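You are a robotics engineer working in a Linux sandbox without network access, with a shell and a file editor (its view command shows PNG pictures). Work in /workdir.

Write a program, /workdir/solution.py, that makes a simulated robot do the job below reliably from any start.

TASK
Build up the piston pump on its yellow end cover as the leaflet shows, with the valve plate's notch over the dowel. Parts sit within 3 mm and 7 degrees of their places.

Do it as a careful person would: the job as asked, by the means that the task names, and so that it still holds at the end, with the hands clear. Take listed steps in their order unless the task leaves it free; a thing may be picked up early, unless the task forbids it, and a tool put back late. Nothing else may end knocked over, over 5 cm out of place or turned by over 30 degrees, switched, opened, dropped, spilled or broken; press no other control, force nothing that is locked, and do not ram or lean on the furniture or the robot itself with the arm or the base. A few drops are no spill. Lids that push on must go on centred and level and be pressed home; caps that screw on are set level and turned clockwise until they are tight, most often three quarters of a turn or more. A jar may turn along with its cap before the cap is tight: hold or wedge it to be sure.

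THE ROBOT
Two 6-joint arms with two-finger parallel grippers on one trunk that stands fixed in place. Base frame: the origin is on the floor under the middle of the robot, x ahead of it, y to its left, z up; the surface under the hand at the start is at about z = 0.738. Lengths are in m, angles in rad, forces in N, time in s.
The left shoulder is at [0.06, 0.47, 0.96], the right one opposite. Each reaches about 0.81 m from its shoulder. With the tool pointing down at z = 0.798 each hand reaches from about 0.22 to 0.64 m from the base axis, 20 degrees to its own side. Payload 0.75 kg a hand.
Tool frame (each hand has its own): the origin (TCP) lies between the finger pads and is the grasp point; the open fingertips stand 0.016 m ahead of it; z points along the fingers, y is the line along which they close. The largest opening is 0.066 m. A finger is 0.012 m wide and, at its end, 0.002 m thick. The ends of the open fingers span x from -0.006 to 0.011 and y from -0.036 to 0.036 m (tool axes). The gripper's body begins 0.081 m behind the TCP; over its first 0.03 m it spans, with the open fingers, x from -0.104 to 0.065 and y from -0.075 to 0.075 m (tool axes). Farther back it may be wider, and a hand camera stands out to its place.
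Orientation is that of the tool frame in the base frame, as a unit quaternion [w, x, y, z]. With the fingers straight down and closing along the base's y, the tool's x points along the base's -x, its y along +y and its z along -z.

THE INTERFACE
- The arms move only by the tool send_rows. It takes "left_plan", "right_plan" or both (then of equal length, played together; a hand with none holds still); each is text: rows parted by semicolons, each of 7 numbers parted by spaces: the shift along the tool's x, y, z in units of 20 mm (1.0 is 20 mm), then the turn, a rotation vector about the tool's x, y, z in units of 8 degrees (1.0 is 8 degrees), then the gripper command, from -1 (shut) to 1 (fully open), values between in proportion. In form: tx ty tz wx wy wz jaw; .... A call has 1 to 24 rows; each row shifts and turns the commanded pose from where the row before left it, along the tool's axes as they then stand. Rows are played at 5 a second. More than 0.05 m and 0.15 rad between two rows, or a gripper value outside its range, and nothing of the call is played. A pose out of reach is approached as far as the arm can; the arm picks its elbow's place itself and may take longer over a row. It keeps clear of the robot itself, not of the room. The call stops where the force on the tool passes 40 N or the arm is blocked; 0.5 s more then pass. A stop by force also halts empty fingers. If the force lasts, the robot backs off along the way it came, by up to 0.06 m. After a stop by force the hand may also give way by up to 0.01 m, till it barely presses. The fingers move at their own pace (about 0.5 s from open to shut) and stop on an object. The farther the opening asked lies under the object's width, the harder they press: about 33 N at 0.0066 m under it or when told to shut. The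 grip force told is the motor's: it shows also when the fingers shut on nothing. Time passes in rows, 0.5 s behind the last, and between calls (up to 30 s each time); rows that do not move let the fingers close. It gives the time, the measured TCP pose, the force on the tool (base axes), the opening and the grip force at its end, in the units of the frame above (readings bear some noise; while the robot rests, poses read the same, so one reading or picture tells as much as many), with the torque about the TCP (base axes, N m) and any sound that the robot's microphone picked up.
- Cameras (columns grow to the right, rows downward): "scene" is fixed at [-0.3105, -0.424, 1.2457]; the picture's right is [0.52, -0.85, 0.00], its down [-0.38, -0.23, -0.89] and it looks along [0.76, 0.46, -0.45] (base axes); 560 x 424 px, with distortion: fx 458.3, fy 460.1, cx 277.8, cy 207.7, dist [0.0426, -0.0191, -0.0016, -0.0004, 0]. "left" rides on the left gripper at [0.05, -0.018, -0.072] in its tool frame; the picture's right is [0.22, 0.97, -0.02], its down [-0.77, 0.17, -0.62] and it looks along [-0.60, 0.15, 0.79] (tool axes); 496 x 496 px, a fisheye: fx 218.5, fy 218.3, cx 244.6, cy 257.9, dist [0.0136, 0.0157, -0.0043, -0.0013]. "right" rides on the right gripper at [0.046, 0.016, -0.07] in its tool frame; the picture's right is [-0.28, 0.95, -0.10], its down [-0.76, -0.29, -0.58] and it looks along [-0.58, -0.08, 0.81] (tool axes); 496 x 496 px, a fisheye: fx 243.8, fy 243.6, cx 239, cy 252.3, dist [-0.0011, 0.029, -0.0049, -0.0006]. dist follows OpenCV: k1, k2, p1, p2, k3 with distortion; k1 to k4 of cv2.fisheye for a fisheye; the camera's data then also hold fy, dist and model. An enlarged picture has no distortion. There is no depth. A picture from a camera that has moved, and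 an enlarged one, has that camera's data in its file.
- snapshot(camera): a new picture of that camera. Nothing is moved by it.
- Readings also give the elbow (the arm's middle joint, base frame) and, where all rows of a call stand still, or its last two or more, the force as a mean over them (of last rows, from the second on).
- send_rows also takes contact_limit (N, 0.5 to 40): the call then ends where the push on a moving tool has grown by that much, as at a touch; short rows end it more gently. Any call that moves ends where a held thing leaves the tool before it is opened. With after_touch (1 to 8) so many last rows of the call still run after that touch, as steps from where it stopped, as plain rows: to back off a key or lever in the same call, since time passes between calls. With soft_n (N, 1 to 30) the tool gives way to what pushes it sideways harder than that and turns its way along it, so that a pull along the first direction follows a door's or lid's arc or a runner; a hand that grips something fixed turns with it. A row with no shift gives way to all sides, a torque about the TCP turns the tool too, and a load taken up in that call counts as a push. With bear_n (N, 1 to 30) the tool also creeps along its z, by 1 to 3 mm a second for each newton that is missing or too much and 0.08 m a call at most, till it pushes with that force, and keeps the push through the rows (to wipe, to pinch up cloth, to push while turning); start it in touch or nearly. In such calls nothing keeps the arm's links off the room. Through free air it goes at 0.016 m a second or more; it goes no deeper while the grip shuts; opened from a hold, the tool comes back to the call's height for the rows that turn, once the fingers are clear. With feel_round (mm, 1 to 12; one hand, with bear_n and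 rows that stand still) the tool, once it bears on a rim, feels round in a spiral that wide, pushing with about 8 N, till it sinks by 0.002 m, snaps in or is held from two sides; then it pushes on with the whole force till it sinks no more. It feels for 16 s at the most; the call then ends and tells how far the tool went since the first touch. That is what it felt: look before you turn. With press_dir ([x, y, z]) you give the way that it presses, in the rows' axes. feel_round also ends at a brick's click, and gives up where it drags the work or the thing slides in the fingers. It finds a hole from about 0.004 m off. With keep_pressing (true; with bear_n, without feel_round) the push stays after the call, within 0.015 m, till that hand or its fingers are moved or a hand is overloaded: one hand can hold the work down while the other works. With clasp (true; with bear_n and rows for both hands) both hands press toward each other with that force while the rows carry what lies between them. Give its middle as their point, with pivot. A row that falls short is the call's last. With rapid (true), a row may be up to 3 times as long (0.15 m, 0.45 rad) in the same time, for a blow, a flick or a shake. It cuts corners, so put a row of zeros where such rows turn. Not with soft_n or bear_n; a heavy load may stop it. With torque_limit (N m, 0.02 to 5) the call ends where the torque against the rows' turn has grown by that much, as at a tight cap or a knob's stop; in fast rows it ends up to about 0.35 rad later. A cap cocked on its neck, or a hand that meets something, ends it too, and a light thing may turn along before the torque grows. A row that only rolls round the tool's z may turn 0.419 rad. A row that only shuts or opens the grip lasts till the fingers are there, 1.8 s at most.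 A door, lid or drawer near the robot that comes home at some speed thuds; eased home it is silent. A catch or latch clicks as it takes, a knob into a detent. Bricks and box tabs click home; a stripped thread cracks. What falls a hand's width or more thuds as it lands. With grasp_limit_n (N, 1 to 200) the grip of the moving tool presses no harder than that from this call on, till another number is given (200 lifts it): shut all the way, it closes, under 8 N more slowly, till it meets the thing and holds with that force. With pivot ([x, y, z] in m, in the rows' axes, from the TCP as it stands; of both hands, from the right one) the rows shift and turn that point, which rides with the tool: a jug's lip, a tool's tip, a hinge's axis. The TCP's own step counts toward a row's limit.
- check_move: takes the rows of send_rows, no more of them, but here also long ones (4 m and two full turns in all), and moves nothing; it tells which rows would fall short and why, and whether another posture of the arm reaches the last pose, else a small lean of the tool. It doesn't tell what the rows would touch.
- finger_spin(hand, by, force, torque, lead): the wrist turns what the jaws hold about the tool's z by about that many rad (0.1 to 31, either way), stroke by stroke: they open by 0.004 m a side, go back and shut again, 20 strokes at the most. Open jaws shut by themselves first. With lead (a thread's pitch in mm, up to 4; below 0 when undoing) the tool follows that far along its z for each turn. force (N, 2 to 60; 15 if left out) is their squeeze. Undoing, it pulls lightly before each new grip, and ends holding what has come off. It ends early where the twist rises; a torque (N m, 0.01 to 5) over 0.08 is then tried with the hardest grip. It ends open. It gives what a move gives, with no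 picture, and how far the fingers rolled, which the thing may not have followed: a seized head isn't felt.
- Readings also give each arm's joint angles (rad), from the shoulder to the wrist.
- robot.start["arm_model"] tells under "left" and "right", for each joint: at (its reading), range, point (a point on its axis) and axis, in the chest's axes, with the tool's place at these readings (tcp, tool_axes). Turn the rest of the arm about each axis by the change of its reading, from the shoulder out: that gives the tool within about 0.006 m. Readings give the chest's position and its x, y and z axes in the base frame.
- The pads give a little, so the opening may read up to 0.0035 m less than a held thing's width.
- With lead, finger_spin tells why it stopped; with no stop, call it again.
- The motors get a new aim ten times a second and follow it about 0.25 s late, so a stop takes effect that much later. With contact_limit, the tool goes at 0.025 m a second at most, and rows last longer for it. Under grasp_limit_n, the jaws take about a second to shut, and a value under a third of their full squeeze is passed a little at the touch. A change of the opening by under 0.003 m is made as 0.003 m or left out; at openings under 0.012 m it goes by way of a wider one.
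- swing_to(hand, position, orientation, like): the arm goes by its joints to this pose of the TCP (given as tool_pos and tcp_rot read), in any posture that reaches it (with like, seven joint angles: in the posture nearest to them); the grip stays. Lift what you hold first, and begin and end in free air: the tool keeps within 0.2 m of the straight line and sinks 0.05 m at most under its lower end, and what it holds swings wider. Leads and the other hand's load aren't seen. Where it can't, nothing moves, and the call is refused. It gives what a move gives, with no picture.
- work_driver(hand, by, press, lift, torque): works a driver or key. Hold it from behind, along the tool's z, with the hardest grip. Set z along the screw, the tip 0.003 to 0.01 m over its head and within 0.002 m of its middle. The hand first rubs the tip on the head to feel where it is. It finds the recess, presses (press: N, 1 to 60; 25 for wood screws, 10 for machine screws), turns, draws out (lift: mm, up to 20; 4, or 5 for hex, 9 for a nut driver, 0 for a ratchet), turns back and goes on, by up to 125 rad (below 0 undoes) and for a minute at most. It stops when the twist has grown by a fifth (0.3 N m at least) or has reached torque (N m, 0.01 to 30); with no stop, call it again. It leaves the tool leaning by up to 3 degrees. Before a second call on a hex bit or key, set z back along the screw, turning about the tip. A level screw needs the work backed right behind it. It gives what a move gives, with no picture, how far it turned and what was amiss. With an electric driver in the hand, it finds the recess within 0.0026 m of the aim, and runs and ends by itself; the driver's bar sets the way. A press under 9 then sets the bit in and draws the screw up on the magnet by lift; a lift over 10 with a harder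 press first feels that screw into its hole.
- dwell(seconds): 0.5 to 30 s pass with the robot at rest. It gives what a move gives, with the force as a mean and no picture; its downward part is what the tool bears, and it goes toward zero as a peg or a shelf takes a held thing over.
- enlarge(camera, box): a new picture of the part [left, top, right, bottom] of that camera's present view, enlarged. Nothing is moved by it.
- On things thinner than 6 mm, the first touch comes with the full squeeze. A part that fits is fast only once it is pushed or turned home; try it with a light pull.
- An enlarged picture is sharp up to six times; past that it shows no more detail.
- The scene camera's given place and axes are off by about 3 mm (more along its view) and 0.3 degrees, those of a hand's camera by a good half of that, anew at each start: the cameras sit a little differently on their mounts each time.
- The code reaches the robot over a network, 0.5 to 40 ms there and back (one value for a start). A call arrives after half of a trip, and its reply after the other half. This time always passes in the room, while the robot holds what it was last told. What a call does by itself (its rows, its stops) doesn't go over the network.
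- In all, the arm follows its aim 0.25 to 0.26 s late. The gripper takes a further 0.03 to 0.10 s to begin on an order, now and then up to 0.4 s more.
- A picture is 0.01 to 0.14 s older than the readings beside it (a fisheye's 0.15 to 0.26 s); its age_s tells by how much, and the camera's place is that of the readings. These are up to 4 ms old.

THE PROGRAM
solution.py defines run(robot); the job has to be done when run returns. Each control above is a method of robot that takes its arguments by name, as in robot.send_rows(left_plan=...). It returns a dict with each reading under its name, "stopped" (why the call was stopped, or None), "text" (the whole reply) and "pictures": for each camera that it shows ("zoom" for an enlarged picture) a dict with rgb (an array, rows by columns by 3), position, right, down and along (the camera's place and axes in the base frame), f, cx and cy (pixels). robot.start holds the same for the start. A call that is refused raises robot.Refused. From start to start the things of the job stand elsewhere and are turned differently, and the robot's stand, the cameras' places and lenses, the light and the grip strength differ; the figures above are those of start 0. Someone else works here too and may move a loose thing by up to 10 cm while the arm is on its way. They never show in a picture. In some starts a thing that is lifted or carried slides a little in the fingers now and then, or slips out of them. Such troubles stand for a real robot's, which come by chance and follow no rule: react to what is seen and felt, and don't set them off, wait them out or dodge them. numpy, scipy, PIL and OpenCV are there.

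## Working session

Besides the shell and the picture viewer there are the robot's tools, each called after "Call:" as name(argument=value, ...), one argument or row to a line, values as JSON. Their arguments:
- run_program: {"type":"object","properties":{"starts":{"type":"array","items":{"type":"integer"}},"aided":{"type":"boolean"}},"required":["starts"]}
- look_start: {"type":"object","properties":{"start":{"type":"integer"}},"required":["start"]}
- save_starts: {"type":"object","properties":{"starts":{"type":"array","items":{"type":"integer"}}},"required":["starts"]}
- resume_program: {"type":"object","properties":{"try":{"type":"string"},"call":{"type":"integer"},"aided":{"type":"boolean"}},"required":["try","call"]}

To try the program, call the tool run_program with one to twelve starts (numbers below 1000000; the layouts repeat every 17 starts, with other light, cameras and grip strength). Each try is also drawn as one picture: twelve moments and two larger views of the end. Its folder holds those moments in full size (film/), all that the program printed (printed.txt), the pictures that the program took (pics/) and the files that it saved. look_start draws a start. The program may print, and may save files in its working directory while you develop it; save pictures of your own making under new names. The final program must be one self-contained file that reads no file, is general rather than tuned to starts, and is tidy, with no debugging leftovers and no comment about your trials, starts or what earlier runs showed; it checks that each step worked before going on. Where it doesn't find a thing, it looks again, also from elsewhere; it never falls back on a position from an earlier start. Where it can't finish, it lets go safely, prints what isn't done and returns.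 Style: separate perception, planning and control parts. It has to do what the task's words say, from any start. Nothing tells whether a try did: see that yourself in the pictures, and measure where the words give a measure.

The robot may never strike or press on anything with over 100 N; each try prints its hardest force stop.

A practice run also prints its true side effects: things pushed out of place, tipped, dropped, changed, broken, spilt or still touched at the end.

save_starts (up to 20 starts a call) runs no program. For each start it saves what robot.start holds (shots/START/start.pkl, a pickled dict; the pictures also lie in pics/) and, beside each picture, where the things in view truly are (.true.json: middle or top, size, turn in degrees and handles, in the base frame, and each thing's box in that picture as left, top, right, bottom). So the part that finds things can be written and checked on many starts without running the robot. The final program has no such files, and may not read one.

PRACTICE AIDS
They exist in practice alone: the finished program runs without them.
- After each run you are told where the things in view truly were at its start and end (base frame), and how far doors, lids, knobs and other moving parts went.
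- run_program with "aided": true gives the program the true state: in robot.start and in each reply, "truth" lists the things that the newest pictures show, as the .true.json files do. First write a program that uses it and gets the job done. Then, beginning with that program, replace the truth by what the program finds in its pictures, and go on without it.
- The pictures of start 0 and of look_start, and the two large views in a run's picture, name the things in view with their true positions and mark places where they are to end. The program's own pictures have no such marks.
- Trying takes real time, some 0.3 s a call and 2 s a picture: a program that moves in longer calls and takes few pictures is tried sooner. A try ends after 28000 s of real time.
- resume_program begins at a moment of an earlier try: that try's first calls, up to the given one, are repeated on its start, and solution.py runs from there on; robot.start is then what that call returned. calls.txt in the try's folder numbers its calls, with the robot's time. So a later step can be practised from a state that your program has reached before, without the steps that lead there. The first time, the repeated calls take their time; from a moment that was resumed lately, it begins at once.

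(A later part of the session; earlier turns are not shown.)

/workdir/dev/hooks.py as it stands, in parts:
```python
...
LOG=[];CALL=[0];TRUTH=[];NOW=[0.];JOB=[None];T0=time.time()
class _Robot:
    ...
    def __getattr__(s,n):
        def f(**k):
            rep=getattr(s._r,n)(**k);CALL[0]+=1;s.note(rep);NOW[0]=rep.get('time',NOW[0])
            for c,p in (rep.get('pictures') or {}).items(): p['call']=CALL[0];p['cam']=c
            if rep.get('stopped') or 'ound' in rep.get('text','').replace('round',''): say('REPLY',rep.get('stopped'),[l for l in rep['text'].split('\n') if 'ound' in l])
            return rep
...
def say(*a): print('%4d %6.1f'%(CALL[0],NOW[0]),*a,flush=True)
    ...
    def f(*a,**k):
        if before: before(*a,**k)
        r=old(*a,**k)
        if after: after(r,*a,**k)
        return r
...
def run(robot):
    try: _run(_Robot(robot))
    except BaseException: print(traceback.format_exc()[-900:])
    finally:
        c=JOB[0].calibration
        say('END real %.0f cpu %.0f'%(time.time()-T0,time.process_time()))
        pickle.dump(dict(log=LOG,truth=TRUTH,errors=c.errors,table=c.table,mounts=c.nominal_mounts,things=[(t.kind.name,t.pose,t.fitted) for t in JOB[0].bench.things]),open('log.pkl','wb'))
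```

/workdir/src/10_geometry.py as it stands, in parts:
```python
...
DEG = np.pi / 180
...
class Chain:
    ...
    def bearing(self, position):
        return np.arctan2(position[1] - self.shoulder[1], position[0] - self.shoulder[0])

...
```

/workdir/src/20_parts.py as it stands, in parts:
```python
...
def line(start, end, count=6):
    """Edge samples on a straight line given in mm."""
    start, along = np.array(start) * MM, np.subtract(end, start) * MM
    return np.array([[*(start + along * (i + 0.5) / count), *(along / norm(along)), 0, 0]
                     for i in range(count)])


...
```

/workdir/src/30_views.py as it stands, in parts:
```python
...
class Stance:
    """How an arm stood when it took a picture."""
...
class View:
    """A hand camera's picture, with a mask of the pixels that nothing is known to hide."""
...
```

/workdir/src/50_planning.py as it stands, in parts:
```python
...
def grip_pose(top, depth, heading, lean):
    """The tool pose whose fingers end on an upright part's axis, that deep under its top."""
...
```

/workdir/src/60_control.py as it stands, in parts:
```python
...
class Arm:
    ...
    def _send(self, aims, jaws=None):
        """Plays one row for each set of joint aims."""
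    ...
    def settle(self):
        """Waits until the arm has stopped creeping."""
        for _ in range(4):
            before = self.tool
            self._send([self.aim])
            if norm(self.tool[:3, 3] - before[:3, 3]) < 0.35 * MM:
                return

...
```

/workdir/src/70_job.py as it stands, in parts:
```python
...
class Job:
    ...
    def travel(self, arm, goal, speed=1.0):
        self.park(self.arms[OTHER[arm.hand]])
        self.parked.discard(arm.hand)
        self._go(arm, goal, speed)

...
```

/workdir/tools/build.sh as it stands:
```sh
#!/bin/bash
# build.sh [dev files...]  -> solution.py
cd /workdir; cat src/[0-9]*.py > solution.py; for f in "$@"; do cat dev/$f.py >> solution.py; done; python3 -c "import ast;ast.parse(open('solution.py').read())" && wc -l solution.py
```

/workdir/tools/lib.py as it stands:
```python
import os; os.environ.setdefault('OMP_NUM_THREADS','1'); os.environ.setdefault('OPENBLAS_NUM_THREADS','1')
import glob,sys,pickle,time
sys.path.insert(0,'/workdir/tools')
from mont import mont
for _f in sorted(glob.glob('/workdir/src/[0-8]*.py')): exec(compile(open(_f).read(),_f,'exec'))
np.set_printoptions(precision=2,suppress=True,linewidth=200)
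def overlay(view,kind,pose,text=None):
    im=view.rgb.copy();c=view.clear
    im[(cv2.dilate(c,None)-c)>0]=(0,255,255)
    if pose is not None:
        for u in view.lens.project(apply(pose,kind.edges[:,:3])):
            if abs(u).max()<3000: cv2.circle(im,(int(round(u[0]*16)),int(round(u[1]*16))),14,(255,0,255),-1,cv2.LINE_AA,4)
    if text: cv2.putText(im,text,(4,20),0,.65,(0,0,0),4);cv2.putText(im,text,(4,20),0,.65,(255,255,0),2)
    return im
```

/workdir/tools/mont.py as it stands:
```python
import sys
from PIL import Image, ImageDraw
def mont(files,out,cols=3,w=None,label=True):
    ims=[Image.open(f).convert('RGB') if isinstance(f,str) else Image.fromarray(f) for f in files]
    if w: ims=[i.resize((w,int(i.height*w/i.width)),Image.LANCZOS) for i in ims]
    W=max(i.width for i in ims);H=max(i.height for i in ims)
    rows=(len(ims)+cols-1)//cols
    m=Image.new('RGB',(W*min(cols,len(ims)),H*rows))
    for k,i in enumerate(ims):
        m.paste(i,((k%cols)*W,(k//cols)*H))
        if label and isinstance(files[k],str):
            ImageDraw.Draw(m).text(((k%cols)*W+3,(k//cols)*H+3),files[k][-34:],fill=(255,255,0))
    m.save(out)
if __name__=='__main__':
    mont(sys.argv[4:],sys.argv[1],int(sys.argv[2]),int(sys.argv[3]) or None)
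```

```bash
cd /workdir && cut -c1-170 runs/008_start10/printed.txt | head -190; cat > tools/fits.py <<'E'
from lib import *
from PIL import Image
KINDS={k.name:k for k in list(globals().values()) if isinstance(k,Kind)}
def load(run):
    run=glob.glob(f'/workdir/runs/{run}')[0];d=pickle.load(open(run+'/log.pkl','rb'));d['run']=run;return d
def pic(d,p): return dict(p,rgb=np.array(Image.open('%s/pics/%03d_%s.png'%(d['run'],p['call']+1+d.get('base',0),p['cam'])).convert('RGB')))
def view(d,e):
    v=[x for x in d['log'] if x['t']=='view' and x['pic']['call']==e['pic']['call']][0]
    V=View(pic(d,v['pic']),Stance(v['hand'],v['joints'],v['load']),v['mount'],v['op'])
    if 'clear' in e: V.clear=cv2.imdecode(e['clear'],0)
    return V
if __name__=='__main__':
    ims=[]
    for run in sys.argv[1].split(','):
        d=load(run);sel=sys.argv[2]
        for e in d['log']:
            if e['t']=='fit' and eval(sel,dict(c=e['pic']['call'],q=e['q'] or 0,k=e['kind'],tilt=e['tilt']/DEG)):
                ims.append(overlay(view(d,e),KINDS[e['kind']],e['pose'],'%s %d %s %.2f'%(run.split('start')[-1],e['pic']['call'],e['kind'],e['q'] or 0)))
    print(len(ims));mont(ims[:20],'/workdir/v/a.png',4 if len(ims)<=12 else 5,400 if len(ims)<=12 else 330)
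E
python3 tools/fits.py 008_start10 'c>66'
```

```text
   2    6.1     follow [ 397.57 -405.87  983.26] [-1.25  0.67  0.85]
   4   13.3     follow [369.12  76.25 984.57] [-0.21  0.53 -3.88]
   4   13.3     open 66.0 -> 65.9
   7   16.0     follow [453.26 -69.27 954.88] [ 0.04  1.41 -1.69]
   7   16.0     open 66.0 -> 65.9
  10   17.4   fit l end cover q1.00 [-5.53 -0.74 -0.3 ] [-1.74  0.96  2.72]
  11   20.2     follow [397.06 -16.5  913.5 ] [ 2.09 -1.7   0.7 ]
  11   20.2     open 66.0 -> 65.9
  14   21.6   fit l end cover q1.00 [-4.76  8.67  0.67] [0.79 0.1  0.5 ]
  15   25.2     follow [399.32  27.91 901.89] [ 0.3  -0.03 -1.32]
  15   25.2     open 66.0 -> 65.9
  17   25.9   fit l end cover q1.00 [-1.88 -2.5  -0.49] [ 0.18 -0.21 -0.07]
  18   30.3     follow [472.37 -73.5  888.26] [-0.68 -1.13 -0.88]
  18   30.3     open 66.0 -> 65.9
  20   31.0   fit l end cover q1.00 [0.81 0.25 0.41] [-0.05  0.13  0.17]
  21   32.6     follow [454.45 -65.46 856.59] [ 0.27  2.33 -2.47]
  21   32.6     open 66.0 -> 65.9
  24   34.0   fit l end cover q0.98 [ 0.52  0.41 -0.31] [-0.12  0.19 -0.04]
  25   37.6     follow [395.41 400.46 984.06] [-1.42 -0.71 -0.88]
  26   40.8     follow [467.99 -42.98 956.97] [ -1.18  -1.55 -10.86]
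  26   40.8     open 66.0 -> 65.9
  28   41.5   fit r end cover q1.00 [ 1.16 -4.54 -1.54] [ 0.77 -0.68 -0.34]
  29   44.4     follow [449.77 -34.32 910.82] [-0.13  1.29  0.12]
  29   44.4     open 66.0 -> 65.9
  31   45.1   fit r end cover q1.00 [-0.7  -1.81  1.39] [ 0.23 -0.48 -0.15]
  32   48.5     follow [446.83 -64.46 895.02] [0.01 2.12 0.56]
  32   48.5     open 66.0 -> 65.9
  34   49.2   fit r end cover q1.00 [-1.67  0.51  0.04] [-0.22 -0.18 -0.04]
  35   53.0     follow [478.29 -45.74 885.83] [ -2.8   -2.66 -10.88]
  35   53.0     open 66.0 -> 65.9
  38   54.4   fit r end cover q1.00 [ 0.86  0.2  -0.41] [0.11 0.18 0.1 ]
  39   56.4     follow [457.85 -49.46 855.37] [-0.22  0.61  1.46]
  39   56.4     open 66.0 -> 65.9
  42   57.9   fit r end cover q1.00 [ 0.3  -0.23  0.11] [ 0.05  0.16 -0.02]
  42   57.9 cover [468.84 -57.64 770.63] -72.60683383207198 [{'name': 'pump end cover', 'centre': [0.466, -0.056, 0.759], 'size': [0.136, 0.112, 0.038], 'yaw': -72.0, 'ti
  43   60.1     follow [ 303.67 -122.35  966.52] [-0.95 -1.92  1.78]
  43   60.1     open 66.0 -> 65.9
  47   63.7     follow [ 306.06 -348.79  966.52] [-0.41  2.07 -1.36]
  47   63.7     open 66.0 -> 65.9
  50   66.5     follow [ 538.9  -364.07  966.52] [-1.38 -0.32 -3.83]
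  50   66.5     open 66.0 -> 65.9
  53   69.4     follow [ 524.36 -143.55  966.52] [ 1.88 -0.35  3.55]
  53   69.4     open 66.0 -> 65.9
  57   73.4     follow [ 396.65 -406.96  983.43] [-0.68 -0.63 -1.69]
  58   75.9     follow [298.17 118.58 966.43] [-4.14  4.42 -1.82]
  58   75.9     open 66.0 -> 65.9
  61   78.8     follow [303.19 342.77 966.43] [ 0.93 -4.19  1.79]
  61   78.8     open 66.0 -> 65.9
  65   82.5     follow [537.35 357.59 966.43] [-2.26  1.53 -2.12]
  65   82.5     open 66.0 -> 65.9
  68   85.4     follow [520.4  138.19 966.43] [1.08 1.28 3.25]
  68   85.4     open 66.0 -> 65.9
  70   86.1 PICK valve plate [423.84 115.36 764.63] left lean 33 head -121 -> -67 cost 2.03 real 63 cpu 2
  72   94.6     follow [428.37 123.01 798.49] [ 2.94 -1.43  3.51]
  72   94.6     open 66.0 -> 65.9
  74   95.3   fit l valve plate q0.82 [-0.15  1.75 -0.2 ] [-0.05  0.06 -0.03]
  75   97.0     step [ 0.95 -0.1  -0.14] [ 0.4  -0.18 -0.27] [ 0.  1.  0.  1. -1. -1.] [-0.12 -0.41  0.58 -0.06 -5.15  4.55]
  76   97.9     step [0.3  0.45 0.82] [ 0.14 -0.22 -0.47] [ 0.  1. -1.  1.  1. -1.] [-0.04 -3.83  3.05 -2.53 -2.69  9.81]
  77   98.8     step [-1.09  0.79 -0.78] [-0.25 -0.05 -0.17] [ 0.  1. -1.  1. -1. -1.] [-0.2   0.4   2.42 -1.13  1.9   1.9 ]
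  78   99.6     step [-0.82  0.54  0.14] [-0.32 -0.02 -0.18] [ 0.  1. -1.  1. -1. -1.] [-0.04  0.23 -1.12 -3.02  5.9   5.21]
  79  100.3     step [ 0.06 -0.01 -0.25] [-0.19 -0.06 -0.01] [ 0.  1.  0.  1. -1. -1.] [ 0.35  2.06 -3.8  -3.1   3.42  3.09]
  80  102.6     open 55.0 -> 57.1
  81  103.7     open 0.0 -> 56.7
  82  104.7     step [-1.21  0.58 -4.25] [-0.4   0.03 -0.58] [ 0. -1.  0. -1.  1.  1.] [ 0.07  8.72 -0.06  1.16 -0.99  4.87]
  83  106.1     step [-0.95  0.07 -1.94] [-0.34  0.11 -0.09] [ 0. -1.  0. -1.  1.  1.] [ 0.12  4.56 -0.28  2.03  1.29 -1.64]
  84  107.2     step [-0.18  0.7  -1.22] [-0.27 -0.2   0.28] [ 0. -1.  0. -1.  1.  1.] [-0.    1.81 -0.03 -3.49 -0.14 -4.07]
  85  108.3     step [-1.15  0.53 -1.71] [-0.48 -0.05  0.12] [ 0. -1.  0. -1.  1.  1.] [ 0.34  3.51 -0.18 -1.55  2.97 -2.78]
  86  109.5     follow [429.33 121.66 811.16] [-0.25 -0.23 -1.02]
  87  112.6     follow [440.66   9.59 809.75] [ 2.73  1.7  -0.91]
  89  113.3   fit l valve plate q0.64 [-0.46  0.82  0.57] [-1.72 -0.35  1.68]
  90  113.3   fit l end cover q1.00 [ 0.43 -0.19 -0.39] [-0.24  0.06 -0.2 ]
  91  115.3     follow [465.2  -50.12 804.93] [-1.58  1.4  -0.84]
  92  116.2     step [ 0.98 -1.95  1.39] [0.14 0.3  0.05] [ 0.  1.  0.  1. -1. -1.] [ 0.4   3.54 -9.79  1.23  0.98 -0.39]
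  93  117.1     step [ 2.03 -1.82  3.87] [0.47 0.58 0.11] [ 0.  0.  1.  0. -1. -1.] [-0.07 -0.77 -8.11 -2.22 -1.17  1.61]
  94  118.1     step [-0.45  0.6  -1.34] [ 0.12 -0.26  0.35] [ 0.  1.  1.  1.  1. -1.] [ 0.09  1.28  0.83 -1.8   1.31 -4.83]
  95  118.8     step [-0.54 -0.73  0.82] [-0.03  0.09 -0.39] [ 0.  0.  0.  1. -1.  1.] [-0.    1.41 -0.97  6.78 -0.43  1.34]
  96  119.5     step [0.17 0.22 0.49] [ 0.23 -0.11  0.05] [ 0.  0.  0. -1.  1. -1.] [-0.04 -0.09  0.04 -2.54  0.17  1.19]
  97  121.4     push [-0. -0. -9.] [ 0.64 -1.39 -6.24]
  98  122.1     step [-0.22  0.09  0.98] [ 0.22 -0.17  0.28] [ 0.  0.  0. -1.  1.  1.] [-0.39 -0.06 -0.84  1.14  2.75 -5.88]
  99  123.7     open 65.0 -> 64.9
 100  126.2     follow [465.07 -49.98 908.54] [-1.65  1.26 -5.86]
 101  127.3     follow [449.31 -56.88 914.53] [-0.78 -0.57  1.69]
 102  128.2     open 66.0 -> 64.9
 104  128.9   fit l end cover q1.00 [0.55 0.21 0.35] [0.07 0.03 0.05]
 105  128.9   fit l valve plate q0.57 [-0.11 -0.03  0.78] [-0.17 -0.26  0.29]
 105  128.9 SEATED valve plate 8.30765013443202 [-0.17  0.4   8.31] -72.57906646770981
 105  128.9 PICK drive shaft [ 485.84 -365.64  872.63] right lean 27 head -11 -> 20 cost 0.06 real 107 cpu 4
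 107  139.7     follow [395.42 400.68 982.83] [ 0.09 -3.3  -0.1 ]
 108  141.2     follow [ 477.93 -364.07  907.25] [-3.22  0.23 -2.26]
 109  142.3     open 28.0 -> 27.9
 111  143.1   fit r drive shaft q0.81 [ 0.26  0.92 -0.73] [-0.    0.01 -0.  ]
 112  144.4     step [1.38 2.7  0.17] [-0.06 -0.1  -0.32] [-1.  1.  1. -1. -1.  1.] [  5.65   6.49 -10.77   1.2    7.81  -2.68]
 113  145.3     step [-0.33  0.26 -1.17] [-0.01 -0.16 -0.25] [-1.  1.  1. -1. -1.  1.] [ 0.22  2.33  0.3   2.08 -0.42 -5.21]
 114  146.9     step [ 1.32  0.27 -0.05] [-0.05 -0.09  0.23] [ 0.  1.  1. -1. -1.  1.] [-0.81  4.09 -6.79  5.09  3.52 -1.83]
 115  147.8     step [ 0.09 -0.5  -0.25] [-0.15 -0.15  0.11] [ 0.  1.  1. -1. -1.  1.] [-0.21  1.66 -2.33  0.13  4.62  1.42]
 116  148.6     step [-0.41  0.14 -0.94] [ 0.08 -0.16  0.14] [ 0.  1.  1. -1. -1.  1.] [ 0.18  1.53  0.9   1.71 -1.08  1.69]
 117  150.3     open 12.0 -> 14.3
 118  151.4     open 0.0 -> 14.1
 119  152.8     step [ 0.62 -0.1   0.37] [-0.17 -0.09  0.2 ] [ 0. -1. -1.  1.  1. -1.] [ 0.28  1.83 -4.94  0.94  6.2   2.13]
 120  153.9     step [ 1.14  0.07 -0.14] [-0.21 -0.13  0.28] [ 0. -1. -1.  1.  1. -1.] [ 0.04  4.68 -7.34  1.76  6.43  2.8 ]
 121  155.2     step [1.55 0.92 2.46] [0.39 0.59 0.3 ] [ 0. -1. -1.  1.  1. -1.] [ 0.21 -4.04 -0.21 -3.12 -8.03  7.  ]
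 122  156.3     step [-1.34 -0.86 -2.  ] [-0.11  0.12 -0.22] [ 0. -1. -1.  1.  1. -1.] [-0.06 -0.75  9.71 -8.52 -8.47  5.07]
 123  157.7     follow [ 474.55 -364.58  933.38] [-0.94  0.24 -0.96]
 124  160.8     follow [421.42 -75.54 933.38] [ 2.56 -2.61  3.03]
 125  161.9     follow [421.42 -75.54 918.81] [ 1.61 -2.26  0.46]
 127  162.6   fit r drive shaft q1.00 [-0.15 -0.31  1.18] [-0.17 -0.11 -0.  ]
 128  162.6   fit r end cover q1.00 [-0.36 -0.19 -0.08] [-0.12  0.08  0.01]
 129  164.2     follow [460.73 -60.66 913.43] [-1.6   2.42  2.04]
 130  165.2     step [-0.17 -0.64  0.04] [ 0.01 -0.28  0.31] [-1.  1.  1.  1. -1.  1.] [-2.65  1.13 -3.78  6.1   5.45 -1.56]
 131  166.1     step [ 0.26 -1.34  0.16] [-0.03 -0.1   0.29] [ 0.  1.  1. -1. -1.  1.] [-0.15 -1.43  2.09 -4.47  1.79  7.38]
 132  166.9     step [-0.08 -0.41 -0.32] [ 0.18 -0.23 -0.27] [ 0.  1.  0.  1. -1. -1.] [-0.16  0.34  0.37  0.57  0.16 -5.6 ]
 133  167.6     step [-1.5   0.32 -0.81] [ 0.44 -0.26  0.03] [ 0.  0.  1. -1. -1.  1.] [ 0.01 -0.47  2.76  5.62 -1.53 -3.45]
 134  168.3     step [0.53 1.02 1.35] [ 0.44  0.19 -0.03] [ 0.  1.  0. -1. -1.  1.] [ 0.23 -2.93  2.04 -0.34 -4.67 -1.02]
 135  169.2     step [ 0.08  0.01 -0.72] [ 0.26 -0.09  0.01] [ 0.  1. -1.  0.  1.  1.] [-0.41  0.31  2.28  0.32 -3.45 -0.14]
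 136  171.1     push [-0. -0. -9.] [-0.92  0.36 -9.97]
 137  172.3     step [-1.06  0.15 -0.81] [ 0.32 -0.34 -0.1 ] [ 0.  1.  1. -1. -1.  1.] [-0.16  1.28 -0.64  5.68  1.09 -6.41]
 138  173.2     step [-0.15 -0.07 -0.42] [ 0.14 -0.22  0.08] [ 0.  1.  1. -1. -1.  1.] [ 0.38  2.07 -2.73  0.2   3.07  0.77]
 139  173.9     step [0.14 0.3  1.19] [ 0.23 -0.    0.14] [ 0.  0.  1. -1. -1.  1.] [ 0.25 -0.83 -2.45  0.55  3.04  0.75]
 140  175.3     open 22.0 -> 22.1
 141  176.6     follow [461.27 -60.56 895.01] [ 1.84  1.3  -0.51]
 142  177.7     follow [463.1  -59.26 909.5 ] [-0.4   0.02 -1.01]
 143  178.8     follow [459.35 -48.42 915.35] [ 0.88 -2.74 -1.74]
 144  181.3     open 66.0 -> 65.9
 146  182.0   fit r end cover q1.00 [-0.2   0.28  0.04] [ 0.11  0.02 -0.03]
 147  182.0   fit r drive shaft q0.94 [ 0.16 -0.18 -2.73] [-0.01 -0.02  0.  ]
 147  182.0 SEATED drive shaft 107.38649062619754 [ -0.06   0.05 107.39] 120.48955430033436
 147  182.0 PICK cylinder barrel [512.84 173.36 791.63] left lean 33 head 2 -> -37 cost 0.09 real 158 cpu 5
 148  185.4     follow [ 396.63 -406.98  983.13] [ 0.01  0.35 -1.28]
 149  187.9     follow [503.96 173.09 825.49] [-1.86  1.37  1.89]
 149  187.9     open 66.0 -> 64.9
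 152  189.4   fit l cylinder barrel q0.63 [-1.17  1.39  0.09] [ 0.35  0.17 -0.51]
 153  190.8     step [ 1.26 -2.31  1.02] [-0.4   0.37  0.19] [-1.  1. -1. -1. -1.  1.] [ 1.23  1.33 -3.72 -6.43 -5.92  2.27]
 154  191.7     step [ 0.36 -0.37 -0.76] [0.24 0.   0.15] [ 0.  1.  1. -1.  0.  1.] [ 0.17  3.61 -4.64  3.16  2.89 -5.56]
 155  193.2     step [ 0.87 -0.25 -0.84] [ 0.3   0.12 -0.05] [ 0.  1.  1. -1. -1.  1.] [-0.01  4.84 -5.99 -0.15  3.67  0.63]
 156  194.1     step [-0.14 -0.54  0.98] [-0.07  0.09 -0.08] [ 0.  0.  1. -1. -1.  1.] [-0.16  0.3  -3.58 11.21  2.24 -9.48]
 157  195.1     step [-0.63 -0.71 -1.06] [-0.17  0.05 -0.18] [ 0.  1.  0. -1. -1.  1.] [ 0.24  1.05  1.76  0.56 -5.94  3.96]
 158  195.8     step [ 0.39 -0.02 -0.3 ] [-0.07  0.45  0.07] [ 0.  0.  0. -1.  1.  1.] [-0.41 -0.55  1.43 -7.53 -2.99  5.28]
 159  197.8     open 55.0 -> 57.8
 160  198.7     open 0.0 -> 57.8
 161  200.0     step [-2.6   3.81 -6.84] [ 0.89 -0.64  0.13] [ 0. -1.  0.  1.  1. -1.] [-0.26  9.77  5.44 -1.96  6.22  5.02]
 162  201.5     step [-2.48  1.41 -4.21] [ 0.19 -0.66  0.31] [ 0. -1. -1.  1.  1. -1.] [ -0.31   3.78   5.31   9.25  -0.87 -10.01]
 163  203.0     step [-3.46  2.53 -3.98] [ 0.47 -0.88  0.29] [ 0. -1. -1.  1.  1. -1.] [  0.24   1.47   7.03  13.43   6.24 -12.83]
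 164  204.3     step [-1.46  2.09 -3.52] [ 0.27 -0.2   0.21] [ 0. -1. -1.  1.  1. -1.] [-0.48  2.8   8.03 -7.42 -2.41  6.32]
 165  207.1     follow [411.44 -13.65 931.36] [1.75 2.   0.28]
 167  207.8   fit l cylinder barrel q0.61 [-0.19 -0.68  0.37] [-0.43  0.51  0.22]
 168  207.8   fit l end cover q0.98 [ 0.17 -0.36 -0.78] [ 0.04  0.11 -0.1 ]
 169  207.8   fit l drive shaft q0.72 [-0.73  0.1   0.04] [-0.01 -0.16 -0.  ]
 170  210.0     follow [462.28 -53.46 926.75] [1.08 0.19 4.54]
 171  210.7     step [-0.55 -1.36  0.47] [-0.49 -0.06 -0.05] [0. 1. 0. 1. 1. 1.] [ 0.16  2.15 -5.62  6.58  1.67 -3.79]
 172  211.6     step [ 1.18 -2.01  3.79] [-0.32  0.54 -0.28] [ 0.  0.  1. -1. -1.  1.] [ 0.48 -0.07 -8.73 -0.9  -1.12  4.12]
 173  212.7     step [ 2.28 -1.69  4.66] [-0.15  0.79  0.03] [ 0.  0.  1. -1. -1.  0.] [ -0.15   0.32 -11.42  -4.2   -0.06  -0.01]
 174  213.6     step [-0.75 -1.19 -0.  ] [-0.43  0.02 -0.26] [0. 1. 1. 1. 0. 0.] [ 0.36 -0.17  0.78  5.21 -3.29  1.47]
 175  214.4     step [ 0.22  0.2  -0.65] [-0.04 -0.13  0.01] [ 0.  0.  1. -1. -1.  1.] [-0.29  3.77 -6.08  0.51  5.74 -1.2 ]
 176  216.3     push [-0. -0. -9.] [ 0.9  -0.08 -9.8 ]
 177  217.6     step [ 0.07  1.01 -3.24] [-0.01  0.02 -0.22] [ 0.  1.  1.  0. -1.  0.] [ -0.28  -0.8   12.86  -4.89 -11.92   8.42]
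 178  218.9     step [-1.   -0.06  0.02] [-0.29 -0.23 -0.22] [ 0.  1.  1. -1. -1.  1.] [ 0.2  -0.86  0.27  5.2   2.51 -0.14]
 179  220.4     step [-0.05  0.93  0.24] [-0.02 -0.5   0.1 ] [ 0.  1.  1. -1. -1.  1.] [-0.86  2.64 -9.15  4.7  14.17 -7.3 ]
 180  221.8     step [1.24 0.22 0.34] [ 0.03 -0.05 -0.01] [ 0.  1.  1. -1. -1.  1.] [ 0.12  3.06 -6.97 -5.33  5.43  2.98]
 181  223.1     step [1.07 0.39 0.74] [ 0.05 -0.06 -0.07] [ 0.  1.  1. -1. -1.  1.] [ 0.16  1.52 -5.53 -5.45  5.86  4.25]
 182  224.4     step [ 0.34  0.01 -0.27] [-0.35  0.35 -0.12] [ 0.  1.  1. -1. -1.  1.] [ -0.51  -4.19  12.19  -3.47 -15.41   5.12]
 183  225.5     step [-0.26  0.97 -0.67] [-0.38 -0.23  0.17] [ 0.  1. -1.  1. -1. -1.] [-1.31 -1.75  4.75  4.58 -1.62 -7.73]
 184  226.4     step [1.02 1.62 1.12] [ 0.11 -0.12 -0.3 ] [ 1.  1. -1. -1. -1.  1.] [-2.76 -3.09  1.24  1.57  3.88  1.39]
 185  227.4     step [ 0.4  -0.33  1.97] [-0.57 -0.03 -0.  ] [ 0.  1.  0.  1. -1. -1.] [-1.57 -3.22 -0.07  7.83 -0.19 -8.53]
 186  229.3     open 65.0 -> 65.1
 187  231.2     follow [464.21 -54.77 895.51] [ 2.08 -0.98 -0.45]
 188  232.3     follow [451.43 -67.01 914.4 ] [ 1.46 -0.6   0.6 ]
 189  233.3     open 66.0 -> 65.1
 191  234.0   fit l end cover q1.00 [0.01 0.2  0.4 ] [0.03 0.07 0.09]
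 192  234.0   fit l cylinder barrel q0.34 [-0.5   0.7   0.29] [-0.12 -0.35 -0.04]
Traceback (most recent call last):
  File "solution.py", line 1469, in run
    try: _run(_Robot(robot))
         ~~~~^^^^^^^^^^^^^^^
  File "solution.py", line 1419, in run
    job.assemble()
    ~~~~~~~~~~~~^^
  File "solution.py", line 1402, in assemble
    self.verify(self.arms[plan.hand], thing, plan)
    ~~~~~~~~~~~^^^^^^^^^^^^^^^^^^^^^^^^^^^^^^^^^^^
  File "solution.py", line 1444, in f
    r=old(*a,**k)
  File "solution.py", line 1410, in verify
    raise Failed(f"the {thing.kind.name} is not on its seat")
<run_path>.Failed: the cylinder barrel is not on its seat

 192  234.0 END real 215 cpu 5Traceback (most recent call last):
  File "/workdir/tools/fits.py", line 18, in <module>
    ims.append(overlay(view(d,e),KINDS[e['kind']],e['pose'],'%s %d %s %.2f'%(run.split('start')[-1],e['pic']['call'],e['kind'],e['q'] or 0)))
                       ~~~~^^^^^
  File "/workdir/tools/fits.py", line 9, in view
    V=View(pic(d,v['pic']),Stance(v['hand'],v['joints'],v['load']),v['mount'],v['op'])
           ~~~^^^^^^^^^^^^
  File "/workdir/tools/fits.py", line 6, in pic
    def pic(d,p): return dict(p,rgb=np.array(Image.open('%s/pics/%03d_%s.png'%(d['run'],p['call']+1+d.get('base',0),p['cam'])).convert('RGB')))
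                                             ~~~~~~~~~~^^^^^^^^^^^^^^^^^^^^^^^^^^^^^^^^^^^^^^^^^^^^^^^^^^^^^^^^^^^^^^^^^^^^^^^
    fp = builtins.open(filename, "rb")
FileNotFoundError: [Errno 2] No such file or directory: '/workdir/runs/008_start10/pics/075_zoom.png'
```

```bash
cd /workdir && ls runs/008_start10/pics | grep png | tr '\n' ' '; cat > /tmp/a.py <<'E'
import sys; sys.path[:0]=['/workdir/tools']
from fits import *
d=load('008_start10');np.set_printoptions(formatter={'float':lambda v:'%6.1f'%v})
pv={}
for e in d['log']:
    if e['t']=='send':
        h=e['hand']
        if h in pv and (108<=e['call']<=139 or 170<=e['call']<=186): print(e['call'],h[0],e.get('n'),'daim',(e['aim']-pv[h]['aim'])*1e3,'dq',(e['joints']-pv[h]['joints'])*1e3,'lead',(e['aim']-e['joints'])*1e3)
        pv[h]=e
for h in pv: print(pv[h]['terms'].T*1e3)
E
python3 /tmp/a.py
```

```text
000_left.png 000_right.png 000_scene.png 008_left.png 013_zoom.png 017_zoom.png 021_zoom.png 025_zoom.png 029_zoom.png 034_zoom.png 038_zoom.png 041_zoom.png 046_zoom.png 050_zoom.png 055_right.png 058_right.png 062_right.png 066_right.png 071_left.png 076_left.png 079_left.png 083_left.png 088_zoom.png 106_zoom.png 107_zoom.png 124_zoom.png 125_zoom.png 132_zoom.png 151_zoom.png 152_zoom.png 172_zoom.png 173_zoom.png 178_zoom.png 195_zoom.png 196_zoom.png 197_zoom.png 221_zoom.png 222_zoom.png 108 r 5 daim [  38.2  440.7 -237.8  -54.9 -136.9  114.0] dq [  35.4  422.0 -209.0  -67.4 -142.4  127.6] lead [   6.8   17.8  -26.4  -14.5    9.3    7.7]
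109 r None daim [   0.0    0.0    0.0    0.0    0.0    0.0] dq [   1.8    5.5  -11.1    1.8    9.6    0.0] lead [   5.1   12.3  -15.3  -16.3   -0.3    7.7]
110 r None daim [   0.0    0.0    0.0    0.0    0.0    0.0] dq [  -0.1    0.2   -0.2   -0.0   -0.1   -0.0] lead [   5.2   12.1  -15.1  -16.2   -0.2    7.7]
112 r 4 daim [ -10.8   23.9   26.1  -13.7  -31.4   19.3] dq [   0.1   26.0    6.2  -13.2  -32.7   15.5] lead [  -5.7   10.0    4.8  -16.7    1.0   11.5]
113 r 2 daim [  -5.7    7.2   13.8  -11.6  -19.7   14.7] dq [  -5.4    5.8   17.3   -9.9  -22.8   10.4] lead [  -5.9   11.4    1.3  -18.4    4.1   15.8]
114 r 5 daim [   4.0   34.7   18.8  -43.3  -48.0   52.4] dq [  -0.8   37.5   11.9  -39.1  -44.4   52.7] lead [  -1.1    8.7    8.1  -22.6    0.4   15.5]
115 r 2 daim [  -0.8    6.2    7.4  -10.0  -13.0    8.8] dq [  -0.2    5.0    8.0  -11.4   -9.4   10.8] lead [  -1.7    9.8    7.5  -21.3   -3.2   13.5]
116 r 1 daim [  -0.2    5.0    3.5   -6.2   -9.7    6.3] dq [   0.2    5.3    5.7   -4.6  -12.9    7.3] lead [  -2.1    9.5    5.2  -22.9   -0.0   12.4]
117 r None daim [   0.0    0.0    0.0    0.0    0.0    0.0] dq [  -0.6   -0.3    1.2    6.4    0.6   -7.4] lead [  -1.5    9.8    4.0  -29.3   -0.7   19.9]
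118 r None daim [   0.0    0.0    0.0    0.0    0.0    0.0] dq [   0.2    0.0    0.1   -1.1   -0.1    0.6] lead [  -1.7    9.8    3.9  -28.2   -0.6   19.3]
119 r 4 daim [  -0.3  -45.6  -32.4   39.8   33.7  -45.0] dq [   0.3  -20.1  -15.0   27.4   34.3  -28.4] lead [  -2.2  -15.7  -13.5  -15.8   -1.2    2.7]
120 r 3 daim [   0.3  -21.9   -7.6   21.8   23.7  -28.4] dq [   0.0  -18.1  -13.6   23.5   29.2  -25.9] lead [  -2.0  -19.5   -7.6  -17.4   -6.7    0.2]
121 r 4 daim [   0.0  -21.7   -8.1   20.1   24.9  -27.3] dq [   0.2  -28.8   -5.1   16.4   14.7  -21.3] lead [  -2.1  -12.4  -10.5  -13.7    3.5   -5.8]
122 r 3 daim [   0.2  -17.7  -13.1   20.4   34.7  -27.0] dq [  -0.1  -15.8   -3.4   13.1   29.3  -24.6] lead [  -1.9  -14.3  -20.2   -6.4    8.9   -8.2]
123 r 4 daim [   0.0  -52.4  -40.3   46.2   87.0  -60.5] dq [  -0.1  -50.3  -47.7   57.6   96.7  -71.0] lead [  -1.7  -16.4  -12.8  -17.8   -0.7    2.3]
124 r 13 daim [ 562.4  340.3 -476.9   43.3  140.2  -52.7] dq [ 555.4  317.6 -477.2   29.3  143.4  -46.5] lead [   5.2    6.4  -12.5   -3.9   -4.0   -4.0]
125 r 3 daim [  -1.2   20.2   45.7   -7.4  -44.9   24.6] dq [  -0.1   18.5   30.5   -8.7  -48.2   15.0] lead [   4.0    8.1    2.6   -2.6   -0.8    5.6]
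126 r None daim [   0.0    0.0    0.0    0.0    0.0    0.0] dq [   0.1    0.1    0.1   -0.3   -0.2   -0.8] lead [   3.9    8.0    2.5   -2.2   -0.6    6.4]
129 r 5 daim [ -49.1  124.9 -218.7   51.3   59.5  -95.2] dq [ -36.1  128.3 -205.0   46.5   63.5  -82.0] lead [  -9.0    4.6  -11.2    2.6   -4.6   -6.8]
130 r 2 daim [  -4.6    3.6   27.5    0.7  -11.4   11.4] dq [  -8.5    5.4    4.8    7.2   -5.4   -1.0] lead [  -5.1    2.8   11.4   -3.9  -10.6    5.6]
131 r 2 daim [   2.9    5.0    9.6   -4.3  -17.5    0.2] dq [  -0.1    2.8   13.4   -7.5  -17.5    8.1] lead [  -2.0    5.0    7.6   -0.7  -10.6   -2.3]
132 r 1 daim [  -0.1    5.0   -9.1    4.6   -6.4  -12.3] dq [  -0.2    6.4    0.4    4.0   -7.0  -11.1] lead [  -2.0    3.5   -1.9   -0.1  -10.0   -3.5]
133 r 1 daim [  -0.2  -11.9   17.3   -4.9   -9.3   15.2] dq [   0.0   -0.5    9.5    2.9  -11.0    5.3] lead [  -2.2   -7.9    6.0   -8.0   -8.4    6.4]
134 r 1 daim [   0.0   14.7   -8.6   -4.5   -4.3    3.9] dq [   0.2    0.1    2.0   -7.4   -8.1    4.5] lead [  -2.4    6.7   -4.6   -5.2   -4.5    5.8]
135 r 1 daim [   0.2    3.8  -12.1    1.6    6.9    0.3] dq [  -0.4    4.2   -1.6    0.3    3.2    0.8] lead [  -1.7    6.4  -15.1   -3.9   -0.8    5.4]
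136 r None daim [  -0.0   11.8   33.9   -8.1  -27.6    9.7] dq [   0.3   12.3   12.9   -1.5  -22.9    4.5] lead [  -2.1    5.9    5.9  -10.5   -5.5   10.5]
137 r 3 daim [  -0.0   10.9    8.1   -6.6  -17.2    9.6] dq [  -0.2   11.5    6.5   -6.1  -15.5    8.4] lead [  -2.0    5.2    7.5  -11.0   -7.2   11.7]
138 r 2 daim [  -0.2    6.6    5.9   -6.7  -12.7    8.3] dq [   0.4    7.7    3.6   -9.0  -10.1   12.3] lead [  -2.5    4.1    9.8   -8.7   -9.7    7.7]
139 r 1 daim [   0.4  -10.5    6.8   -4.2  -10.5    4.6] dq [   0.2   -0.8    6.1   -3.7   -9.0    5.0] lead [  -2.4   -5.6   10.5   -9.2  -11.2    7.3]
170 l 7 daim [ -49.8  248.7 -439.5  103.4  158.9 -141.7] dq [ -45.2  249.8 -442.9  104.8  161.4 -153.7] lead [  -3.4  -13.1   -7.7    4.7  -19.4   -0.2]
171 l 1 daim [   2.8    1.3    4.3    5.6    2.3   15.6] dq [   0.2    5.4   -5.6   12.1    3.7    1.3] lead [  -0.7  -17.3    2.2   -1.8  -20.9   14.1]
172 l 2 daim [   0.2  -13.3   18.7  -12.2  -20.2    6.7] dq [   0.5   -0.1    9.9  -10.4  -18.1   12.3] lead [  -1.1  -30.5   11.0   -3.6  -22.9    8.6]
173 l 3 daim [   0.5   -0.1   16.4   -3.0  -11.7   -4.0] dq [  -0.1    0.3    8.3   -6.8  -11.3   -0.0] lead [  -0.4  -30.8   19.1    0.3  -23.3    4.6]
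174 l 2 daim [  -0.1   18.6    3.4    7.6    1.9   -0.0] dq [   0.4    3.5   10.5    9.9   -3.3    1.5] lead [  -0.9  -15.8   12.0   -2.1  -18.2    3.1]
175 l 1 daim [   0.4  -14.7    7.4   -9.6   -8.9    8.9] dq [  -0.3    3.8    0.8   -7.3    0.6    0.4] lead [  -0.3  -34.3   18.5   -4.4  -27.7   11.6]
176 l None daim [   0.0   24.9   18.0   -4.2  -24.1    6.6] dq [   0.2    9.4   16.2   -9.8  -25.9   16.1] lead [  -0.4  -18.8   20.3    1.2  -25.8    2.0]
177 l 4 daim [  -0.2    8.2   24.8   -3.2  -31.8    3.7] dq [  -0.3    4.7   39.4   -4.9  -44.4    8.4] lead [  -0.3  -15.2    5.8    3.0  -13.1   -2.6]
178 l 4 daim [  -0.3   15.0   16.7   -6.0  -29.3   13.3] dq [   0.2   14.8   10.3    3.5  -22.6    1.6] lead [  -0.8  -15.0   12.2   -6.5  -19.8    9.1]
179 l 5 daim [   0.2   17.3   18.8  -12.6  -36.4   12.2] dq [  -0.9   20.7    9.4   -9.4  -23.3    5.0] lead [   0.3  -18.4   21.6   -9.7  -32.9   16.4]
180 l 4 daim [  -0.9   14.3   16.4   -6.4  -35.5   10.9] dq [   0.1   15.4   14.7  -13.6  -36.0   16.8] lead [  -0.7  -19.5   23.3   -2.5  -32.3   10.5]
181 l 4 daim [   0.1   15.7   13.2   -4.1  -29.1    7.8] dq [   0.2   14.9   11.5   -7.5  -25.3   11.0] lead [  -0.7  -18.8   25.0    0.9  -36.1    7.4]
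182 l 4 daim [   0.2   14.2    9.1   -3.4  -24.0    6.0] dq [  -0.5    8.9   24.4   -4.7  -41.9    9.3] lead [  -0.1  -13.5    9.7    2.1  -18.3    4.1]
183 l 3 daim [  -0.5   13.0  -13.3    4.0   -6.7  -10.7] dq [  -1.3   14.6   -3.1    5.5   -2.6   -8.7] lead [   0.7  -15.0   -0.5    0.7  -22.4    2.1]
184 l 2 daim [   5.4    8.8   -0.7  -19.8   -7.3   28.6] dq [   0.9    7.1   -1.9  -16.2   -2.7   22.6] lead [   5.2  -13.4    0.7   -2.8  -27.0    8.1]
185 l 2 daim [  -3.0    4.1    7.3   13.2   -8.4  -20.4] dq [  -1.6    3.4   -0.1   16.4  -10.4  -19.0] lead [   3.8  -12.7    8.1   -6.0  -25.1    6.7]
186 l None daim [   0.0    0.0    0.0    0.0    0.0    0.0] dq [   0.1    0.6   -7.3   -3.0    1.3   -1.9] lead [   3.7  -13.3   15.4   -3.0  -26.4    8.6]
[[  -0.1   20.8   -2.0    1.3    2.2   -2.6]
 [   0.0   -3.3   -1.2    0.2   -3.0   -0.1]
 [   4.5   12.7    9.5    1.8    1.7    4.8]]
[[   3.0   16.4   32.9    2.1  -15.8    6.1]
 [   0.0   -4.1   -3.4    0.2   -4.6    0.2]
 [   3.1   14.7    6.5    1.7    2.0    5.0]]
```

```bash
cd /workdir && cat > dev/x1.py <<'E'

def _run(robot):
    j=Job(robot);a=j.arms['right'];P=np.array([.47,-.05,.90])
    j.travel(a,grip_pose(P,.007,a.chain.bearing(P)-.35,28*DEG));a.settle();say(a.joints)
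    for k in range(6):
        e=np.eye(6)[k]*1e-3*(1.5 if k in(1,2) else 1)
        for s in [1]*20+[-1]*32+[1]*7:
            a._send([a.aim+s*e]);LOG[-1]['tag']=k
E
tools/build.sh hooks x1; python3 - <<'E'
from tools.sub import sub
sub('/workdir/tools/fits.py',"""def pic(d,p): return dict(p,rgb=np.array(Image.open('%s/pics/%03d_%s.png'%(d['run'],p['call']+1+d.get('base',0),p['cam'])).convert('RGB')))""",
"""def pic(d,p):
    if 'files' not in d:
        F=sorted((f for f in glob.glob(d['run']+'/pics/*.png') if '/000_' not in f),key=lambda f:int(f.split('/')[-1].split('_')[0]))
        C=d.get('piccalls') or [x['pic']['call'] for x in d['log'] if x['t']=='view'];d['files']=dict(zip(C[::-1],F[::-1]))
    return dict(p,rgb=np.array(Image.open(d['files'][p['call']]).convert('RGB')))""")
sub('/workdir/dev/hooks.py',"p['cam']=c","p['cam']=c;PICS.append(CALL[0])")
sub('/workdir/dev/hooks.py',"LOG=[];","PICS=[];LOG=[];")
sub('/workdir/dev/hooks.py',"dict(log=LOG,","dict(log=LOG,piccalls=PICS,")
E
python3 tools/fits.py 008_start10 'c>66 and (k!="end cover" or c in (90,168))'
```

```text
1482 solution.py
12
```

Call:
run_program(
  starts=[10,3],
  aided=true,
)

```text
start 10: the program ran to its end; ended at 270 s after 359 calls; force stops 0; side effects: none; picture: runs/009_start10/film.png
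truly, at the start (base frame, m): valve plate middle [0.421, 0.117, 0.762], turned -126.0 degrees; cylinder barrel middle [0.51, 0.175, 0.771], turned -136.0 degrees; barrel spring middle [0.26, 0.115, 0.746], turned 5.0 degrees; ball guide middle [0.485, 0.323, 0.757], turned -91.0 degrees; retainer plate middle [0.394, 0.201, 0.76], turned 88.0 degrees; drive shaft middle [0.483, -0.364, 0.809], turned 89.0 degrees; thrust plate middle [0.368, 0.285, 0.763], turned 46.0 degrees; pump piston middle [0.322, -0.054, 0.767], turned -8.0 degrees; pump piston middle [0.334, -0.238, 0.767], turned -27.0 degrees; pump piston middle [0.333, -0.352, 0.767], turned 163.0 degrees; pump piston middle [0.478, -0.458, 0.767], turned 119.0 degrees; pump piston middle [0.523, -0.142, 0.767], turned -19.0 degrees; pump piston middle [0.427, -0.188, 0.767], turned -143.0 degrees; pump piston middle [0.615, -0.281, 0.767], turned -168.0 degrees; parts board middle [0.441, 0.215, 0.75], turned -73.0 degrees; pump end cover middle [0.466, -0.056, 0.759], turned -72.0 degrees
truly, at the end (base frame, m): valve plate middle [0.421, 0.117, 0.762], turned -126.0 degrees; cylinder barrel middle [0.51, 0.175, 0.771], turned -136.0 degrees; barrel spring middle [0.26, 0.115, 0.746], turned 5.0 degrees; ball guide middle [0.485, 0.323, 0.757], turned -91.0 degrees; retainer plate middle [0.394, 0.201, 0.76], turned 88.0 degrees; drive shaft middle [0.483, -0.364, 0.809], turned 89.0 degrees; thrust plate middle [0.368, 0.285, 0.763], turned 46.0 degrees; pump piston middle [0.322, -0.054, 0.767], turned -8.0 degrees; pump piston middle [0.334, -0.238, 0.767], turned -27.0 degrees; pump piston middle [0.333, -0.352, 0.767], turned 163.0 degrees; pump piston middle [0.478, -0.458, 0.767], turned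 119.0 degrees; pump piston middle [0.523, -0.142, 0.767], turned -19.0 degrees; pump piston middle [0.427, -0.188, 0.767], turned -143.0 degrees; pump piston middle [0.615, -0.281, 0.767], turned -168.0 degrees; pump end cover middle [0.466, -0.056, 0.759], turned -72.0 degrees; leaflet middle [0.748, -0.076, 0.873], turned -84.0 degrees
   2    6.1     follow [393.54 400.09 981.45] [-0.33 -1.09  1.67]
   4   13.1     follow [462.61 -53.55 907.5 ] [-0.8  -0.77 -3.91]
   5   13.9 [ 0.87  0.56  1.35 -0.26  0.81 -2.58]
 359  269.8 END real 158 cpu 1

start 3: the program ran to its end; ended at 269 s after 360 calls; force stops 0; side effects: none; picture: runs/009_start3/film.png
truly, at the start (base frame, m): valve plate middle [0.409, 0.213, 0.767], turned 133.0 degrees; cylinder barrel middle [0.534, 0.191, 0.776], turned 143.0 degrees; barrel spring middle [0.335, 0.102, 0.751], turned -169.0 degrees; ball guide middle [0.558, 0.344, 0.762], turned -39.0 degrees; retainer plate middle [0.422, 0.299, 0.766], turned 62.0 degrees; drive shaft middle [0.445, -0.307, 0.814], turned -83.0 degrees; thrust plate middle [0.437, 0.386, 0.768], turned -44.0 degrees; pump piston middle [0.321, -0.093, 0.773], turned 8.0 degrees; pump piston middle [0.411, -0.215, 0.777], turned -136.0 degrees; pump piston middle [0.332, -0.216, 0.773], turned 153.0 degrees; pump piston middle [0.531, -0.364, 0.773], turned -16.0 degrees; pump piston middle [0.552, -0.014, 0.773], turned -3.0 degrees; pump piston middle [0.573, -0.14, 0.773], turned -121.0 degrees; pump piston middle [0.55, -0.233, 0.773], turned 113.0 degrees; pump end cover middle [0.449, 0.012, 0.764], turned -74.0 degrees; parts board middle [0.47, 0.292, 0.756], turned -99.0 degrees
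truly, at the end (base frame, m): valve plate middle [0.409, 0.213, 0.767], turned 133.0 degrees; cylinder barrel middle [0.534, 0.191, 0.776], turned 143.0 degrees; barrel spring middle [0.335, 0.102, 0.751], turned -169.0 degrees; ball guide middle [0.558, 0.344, 0.762], turned -39.0 degrees; retainer plate middle [0.422, 0.299, 0.766], turned 62.0 degrees; drive shaft middle [0.445, -0.307, 0.814], turned -83.0 degrees; thrust plate middle [0.437, 0.386, 0.768], turned -44.0 degrees; pump piston middle [0.321, -0.093, 0.773], turned 8.0 degrees; pump piston middle [0.411, -0.215, 0.777], turned -136.0 degrees; pump piston middle [0.332, -0.216, 0.773], turned 153.0 degrees; pump piston middle [0.531, -0.364, 0.773], turned -16.0 degrees; pump piston middle [0.552, -0.014, 0.773], turned -3.0 degrees; pump piston middle [0.573, -0.14, 0.773], turned -121.0 degrees; pump piston middle [0.55, -0.233, 0.773], turned 113.0 degrees; pump end cover middle [0.449, 0.012, 0.764], turned -74.0 degrees; piston block middle [0.432, -0.24, 0.76], turned -100.0 degrees
   2    6.2     follow [391.4  405.94 981.22] [0.01 0.18 1.99]
   4   13.3     follow [462.61 -53.55 907.5 ] [-0.1  -0.46 -2.44]
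   6   14.7 [ 0.87  0.56  1.35 -0.27  0.81 -2.58]
 360  268.8 END real 154 cpu 1
```

```bash
cd /workdir && cat > /tmp/a.py <<'E'
import sys; sys.path[:0]=['/workdir/tools']
from fits import *
ims=[]
for run in('009_start10','009_start3'):
    d=load(run);S=[e for e in d['log'] if e['t']=='send']
    for k in range(6):
        I=[i for i,e in enumerate(S) if e.get('tag')==k];I=[I[0]-1]+I
        A=np.array([S[i]['aim'] for i in I]);Q=np.array([S[i]['joints'] for i in I]);im=np.full((360,490,3),255,np.uint8)
        for g in range(-30,40,5): cv2.line(im,(0,220-g*6),(489,220-g*6),(225,225,225) if g else (150,150,150))
        def pl(y,c,w): cv2.polylines(im,[np.c_[np.arange(len(y))*8+5,220-y*6000].astype(np.int32)],False,c,w,cv2.LINE_AA)
        pl(A[:,k]-A[0,k],(0,0,0),1)
        for j,c in enumerate([(255,0,0),(0,160,0),(0,0,255),(255,150,0),(200,0,200),(0,180,180)]): pl(Q[:,j]-Q[0,j],c,2 if j==k else 1)
        ims.append(im)
mont(ims,'v/b.png',3)
E
python3 /tmp/a.py
```

```text
(no output)
```

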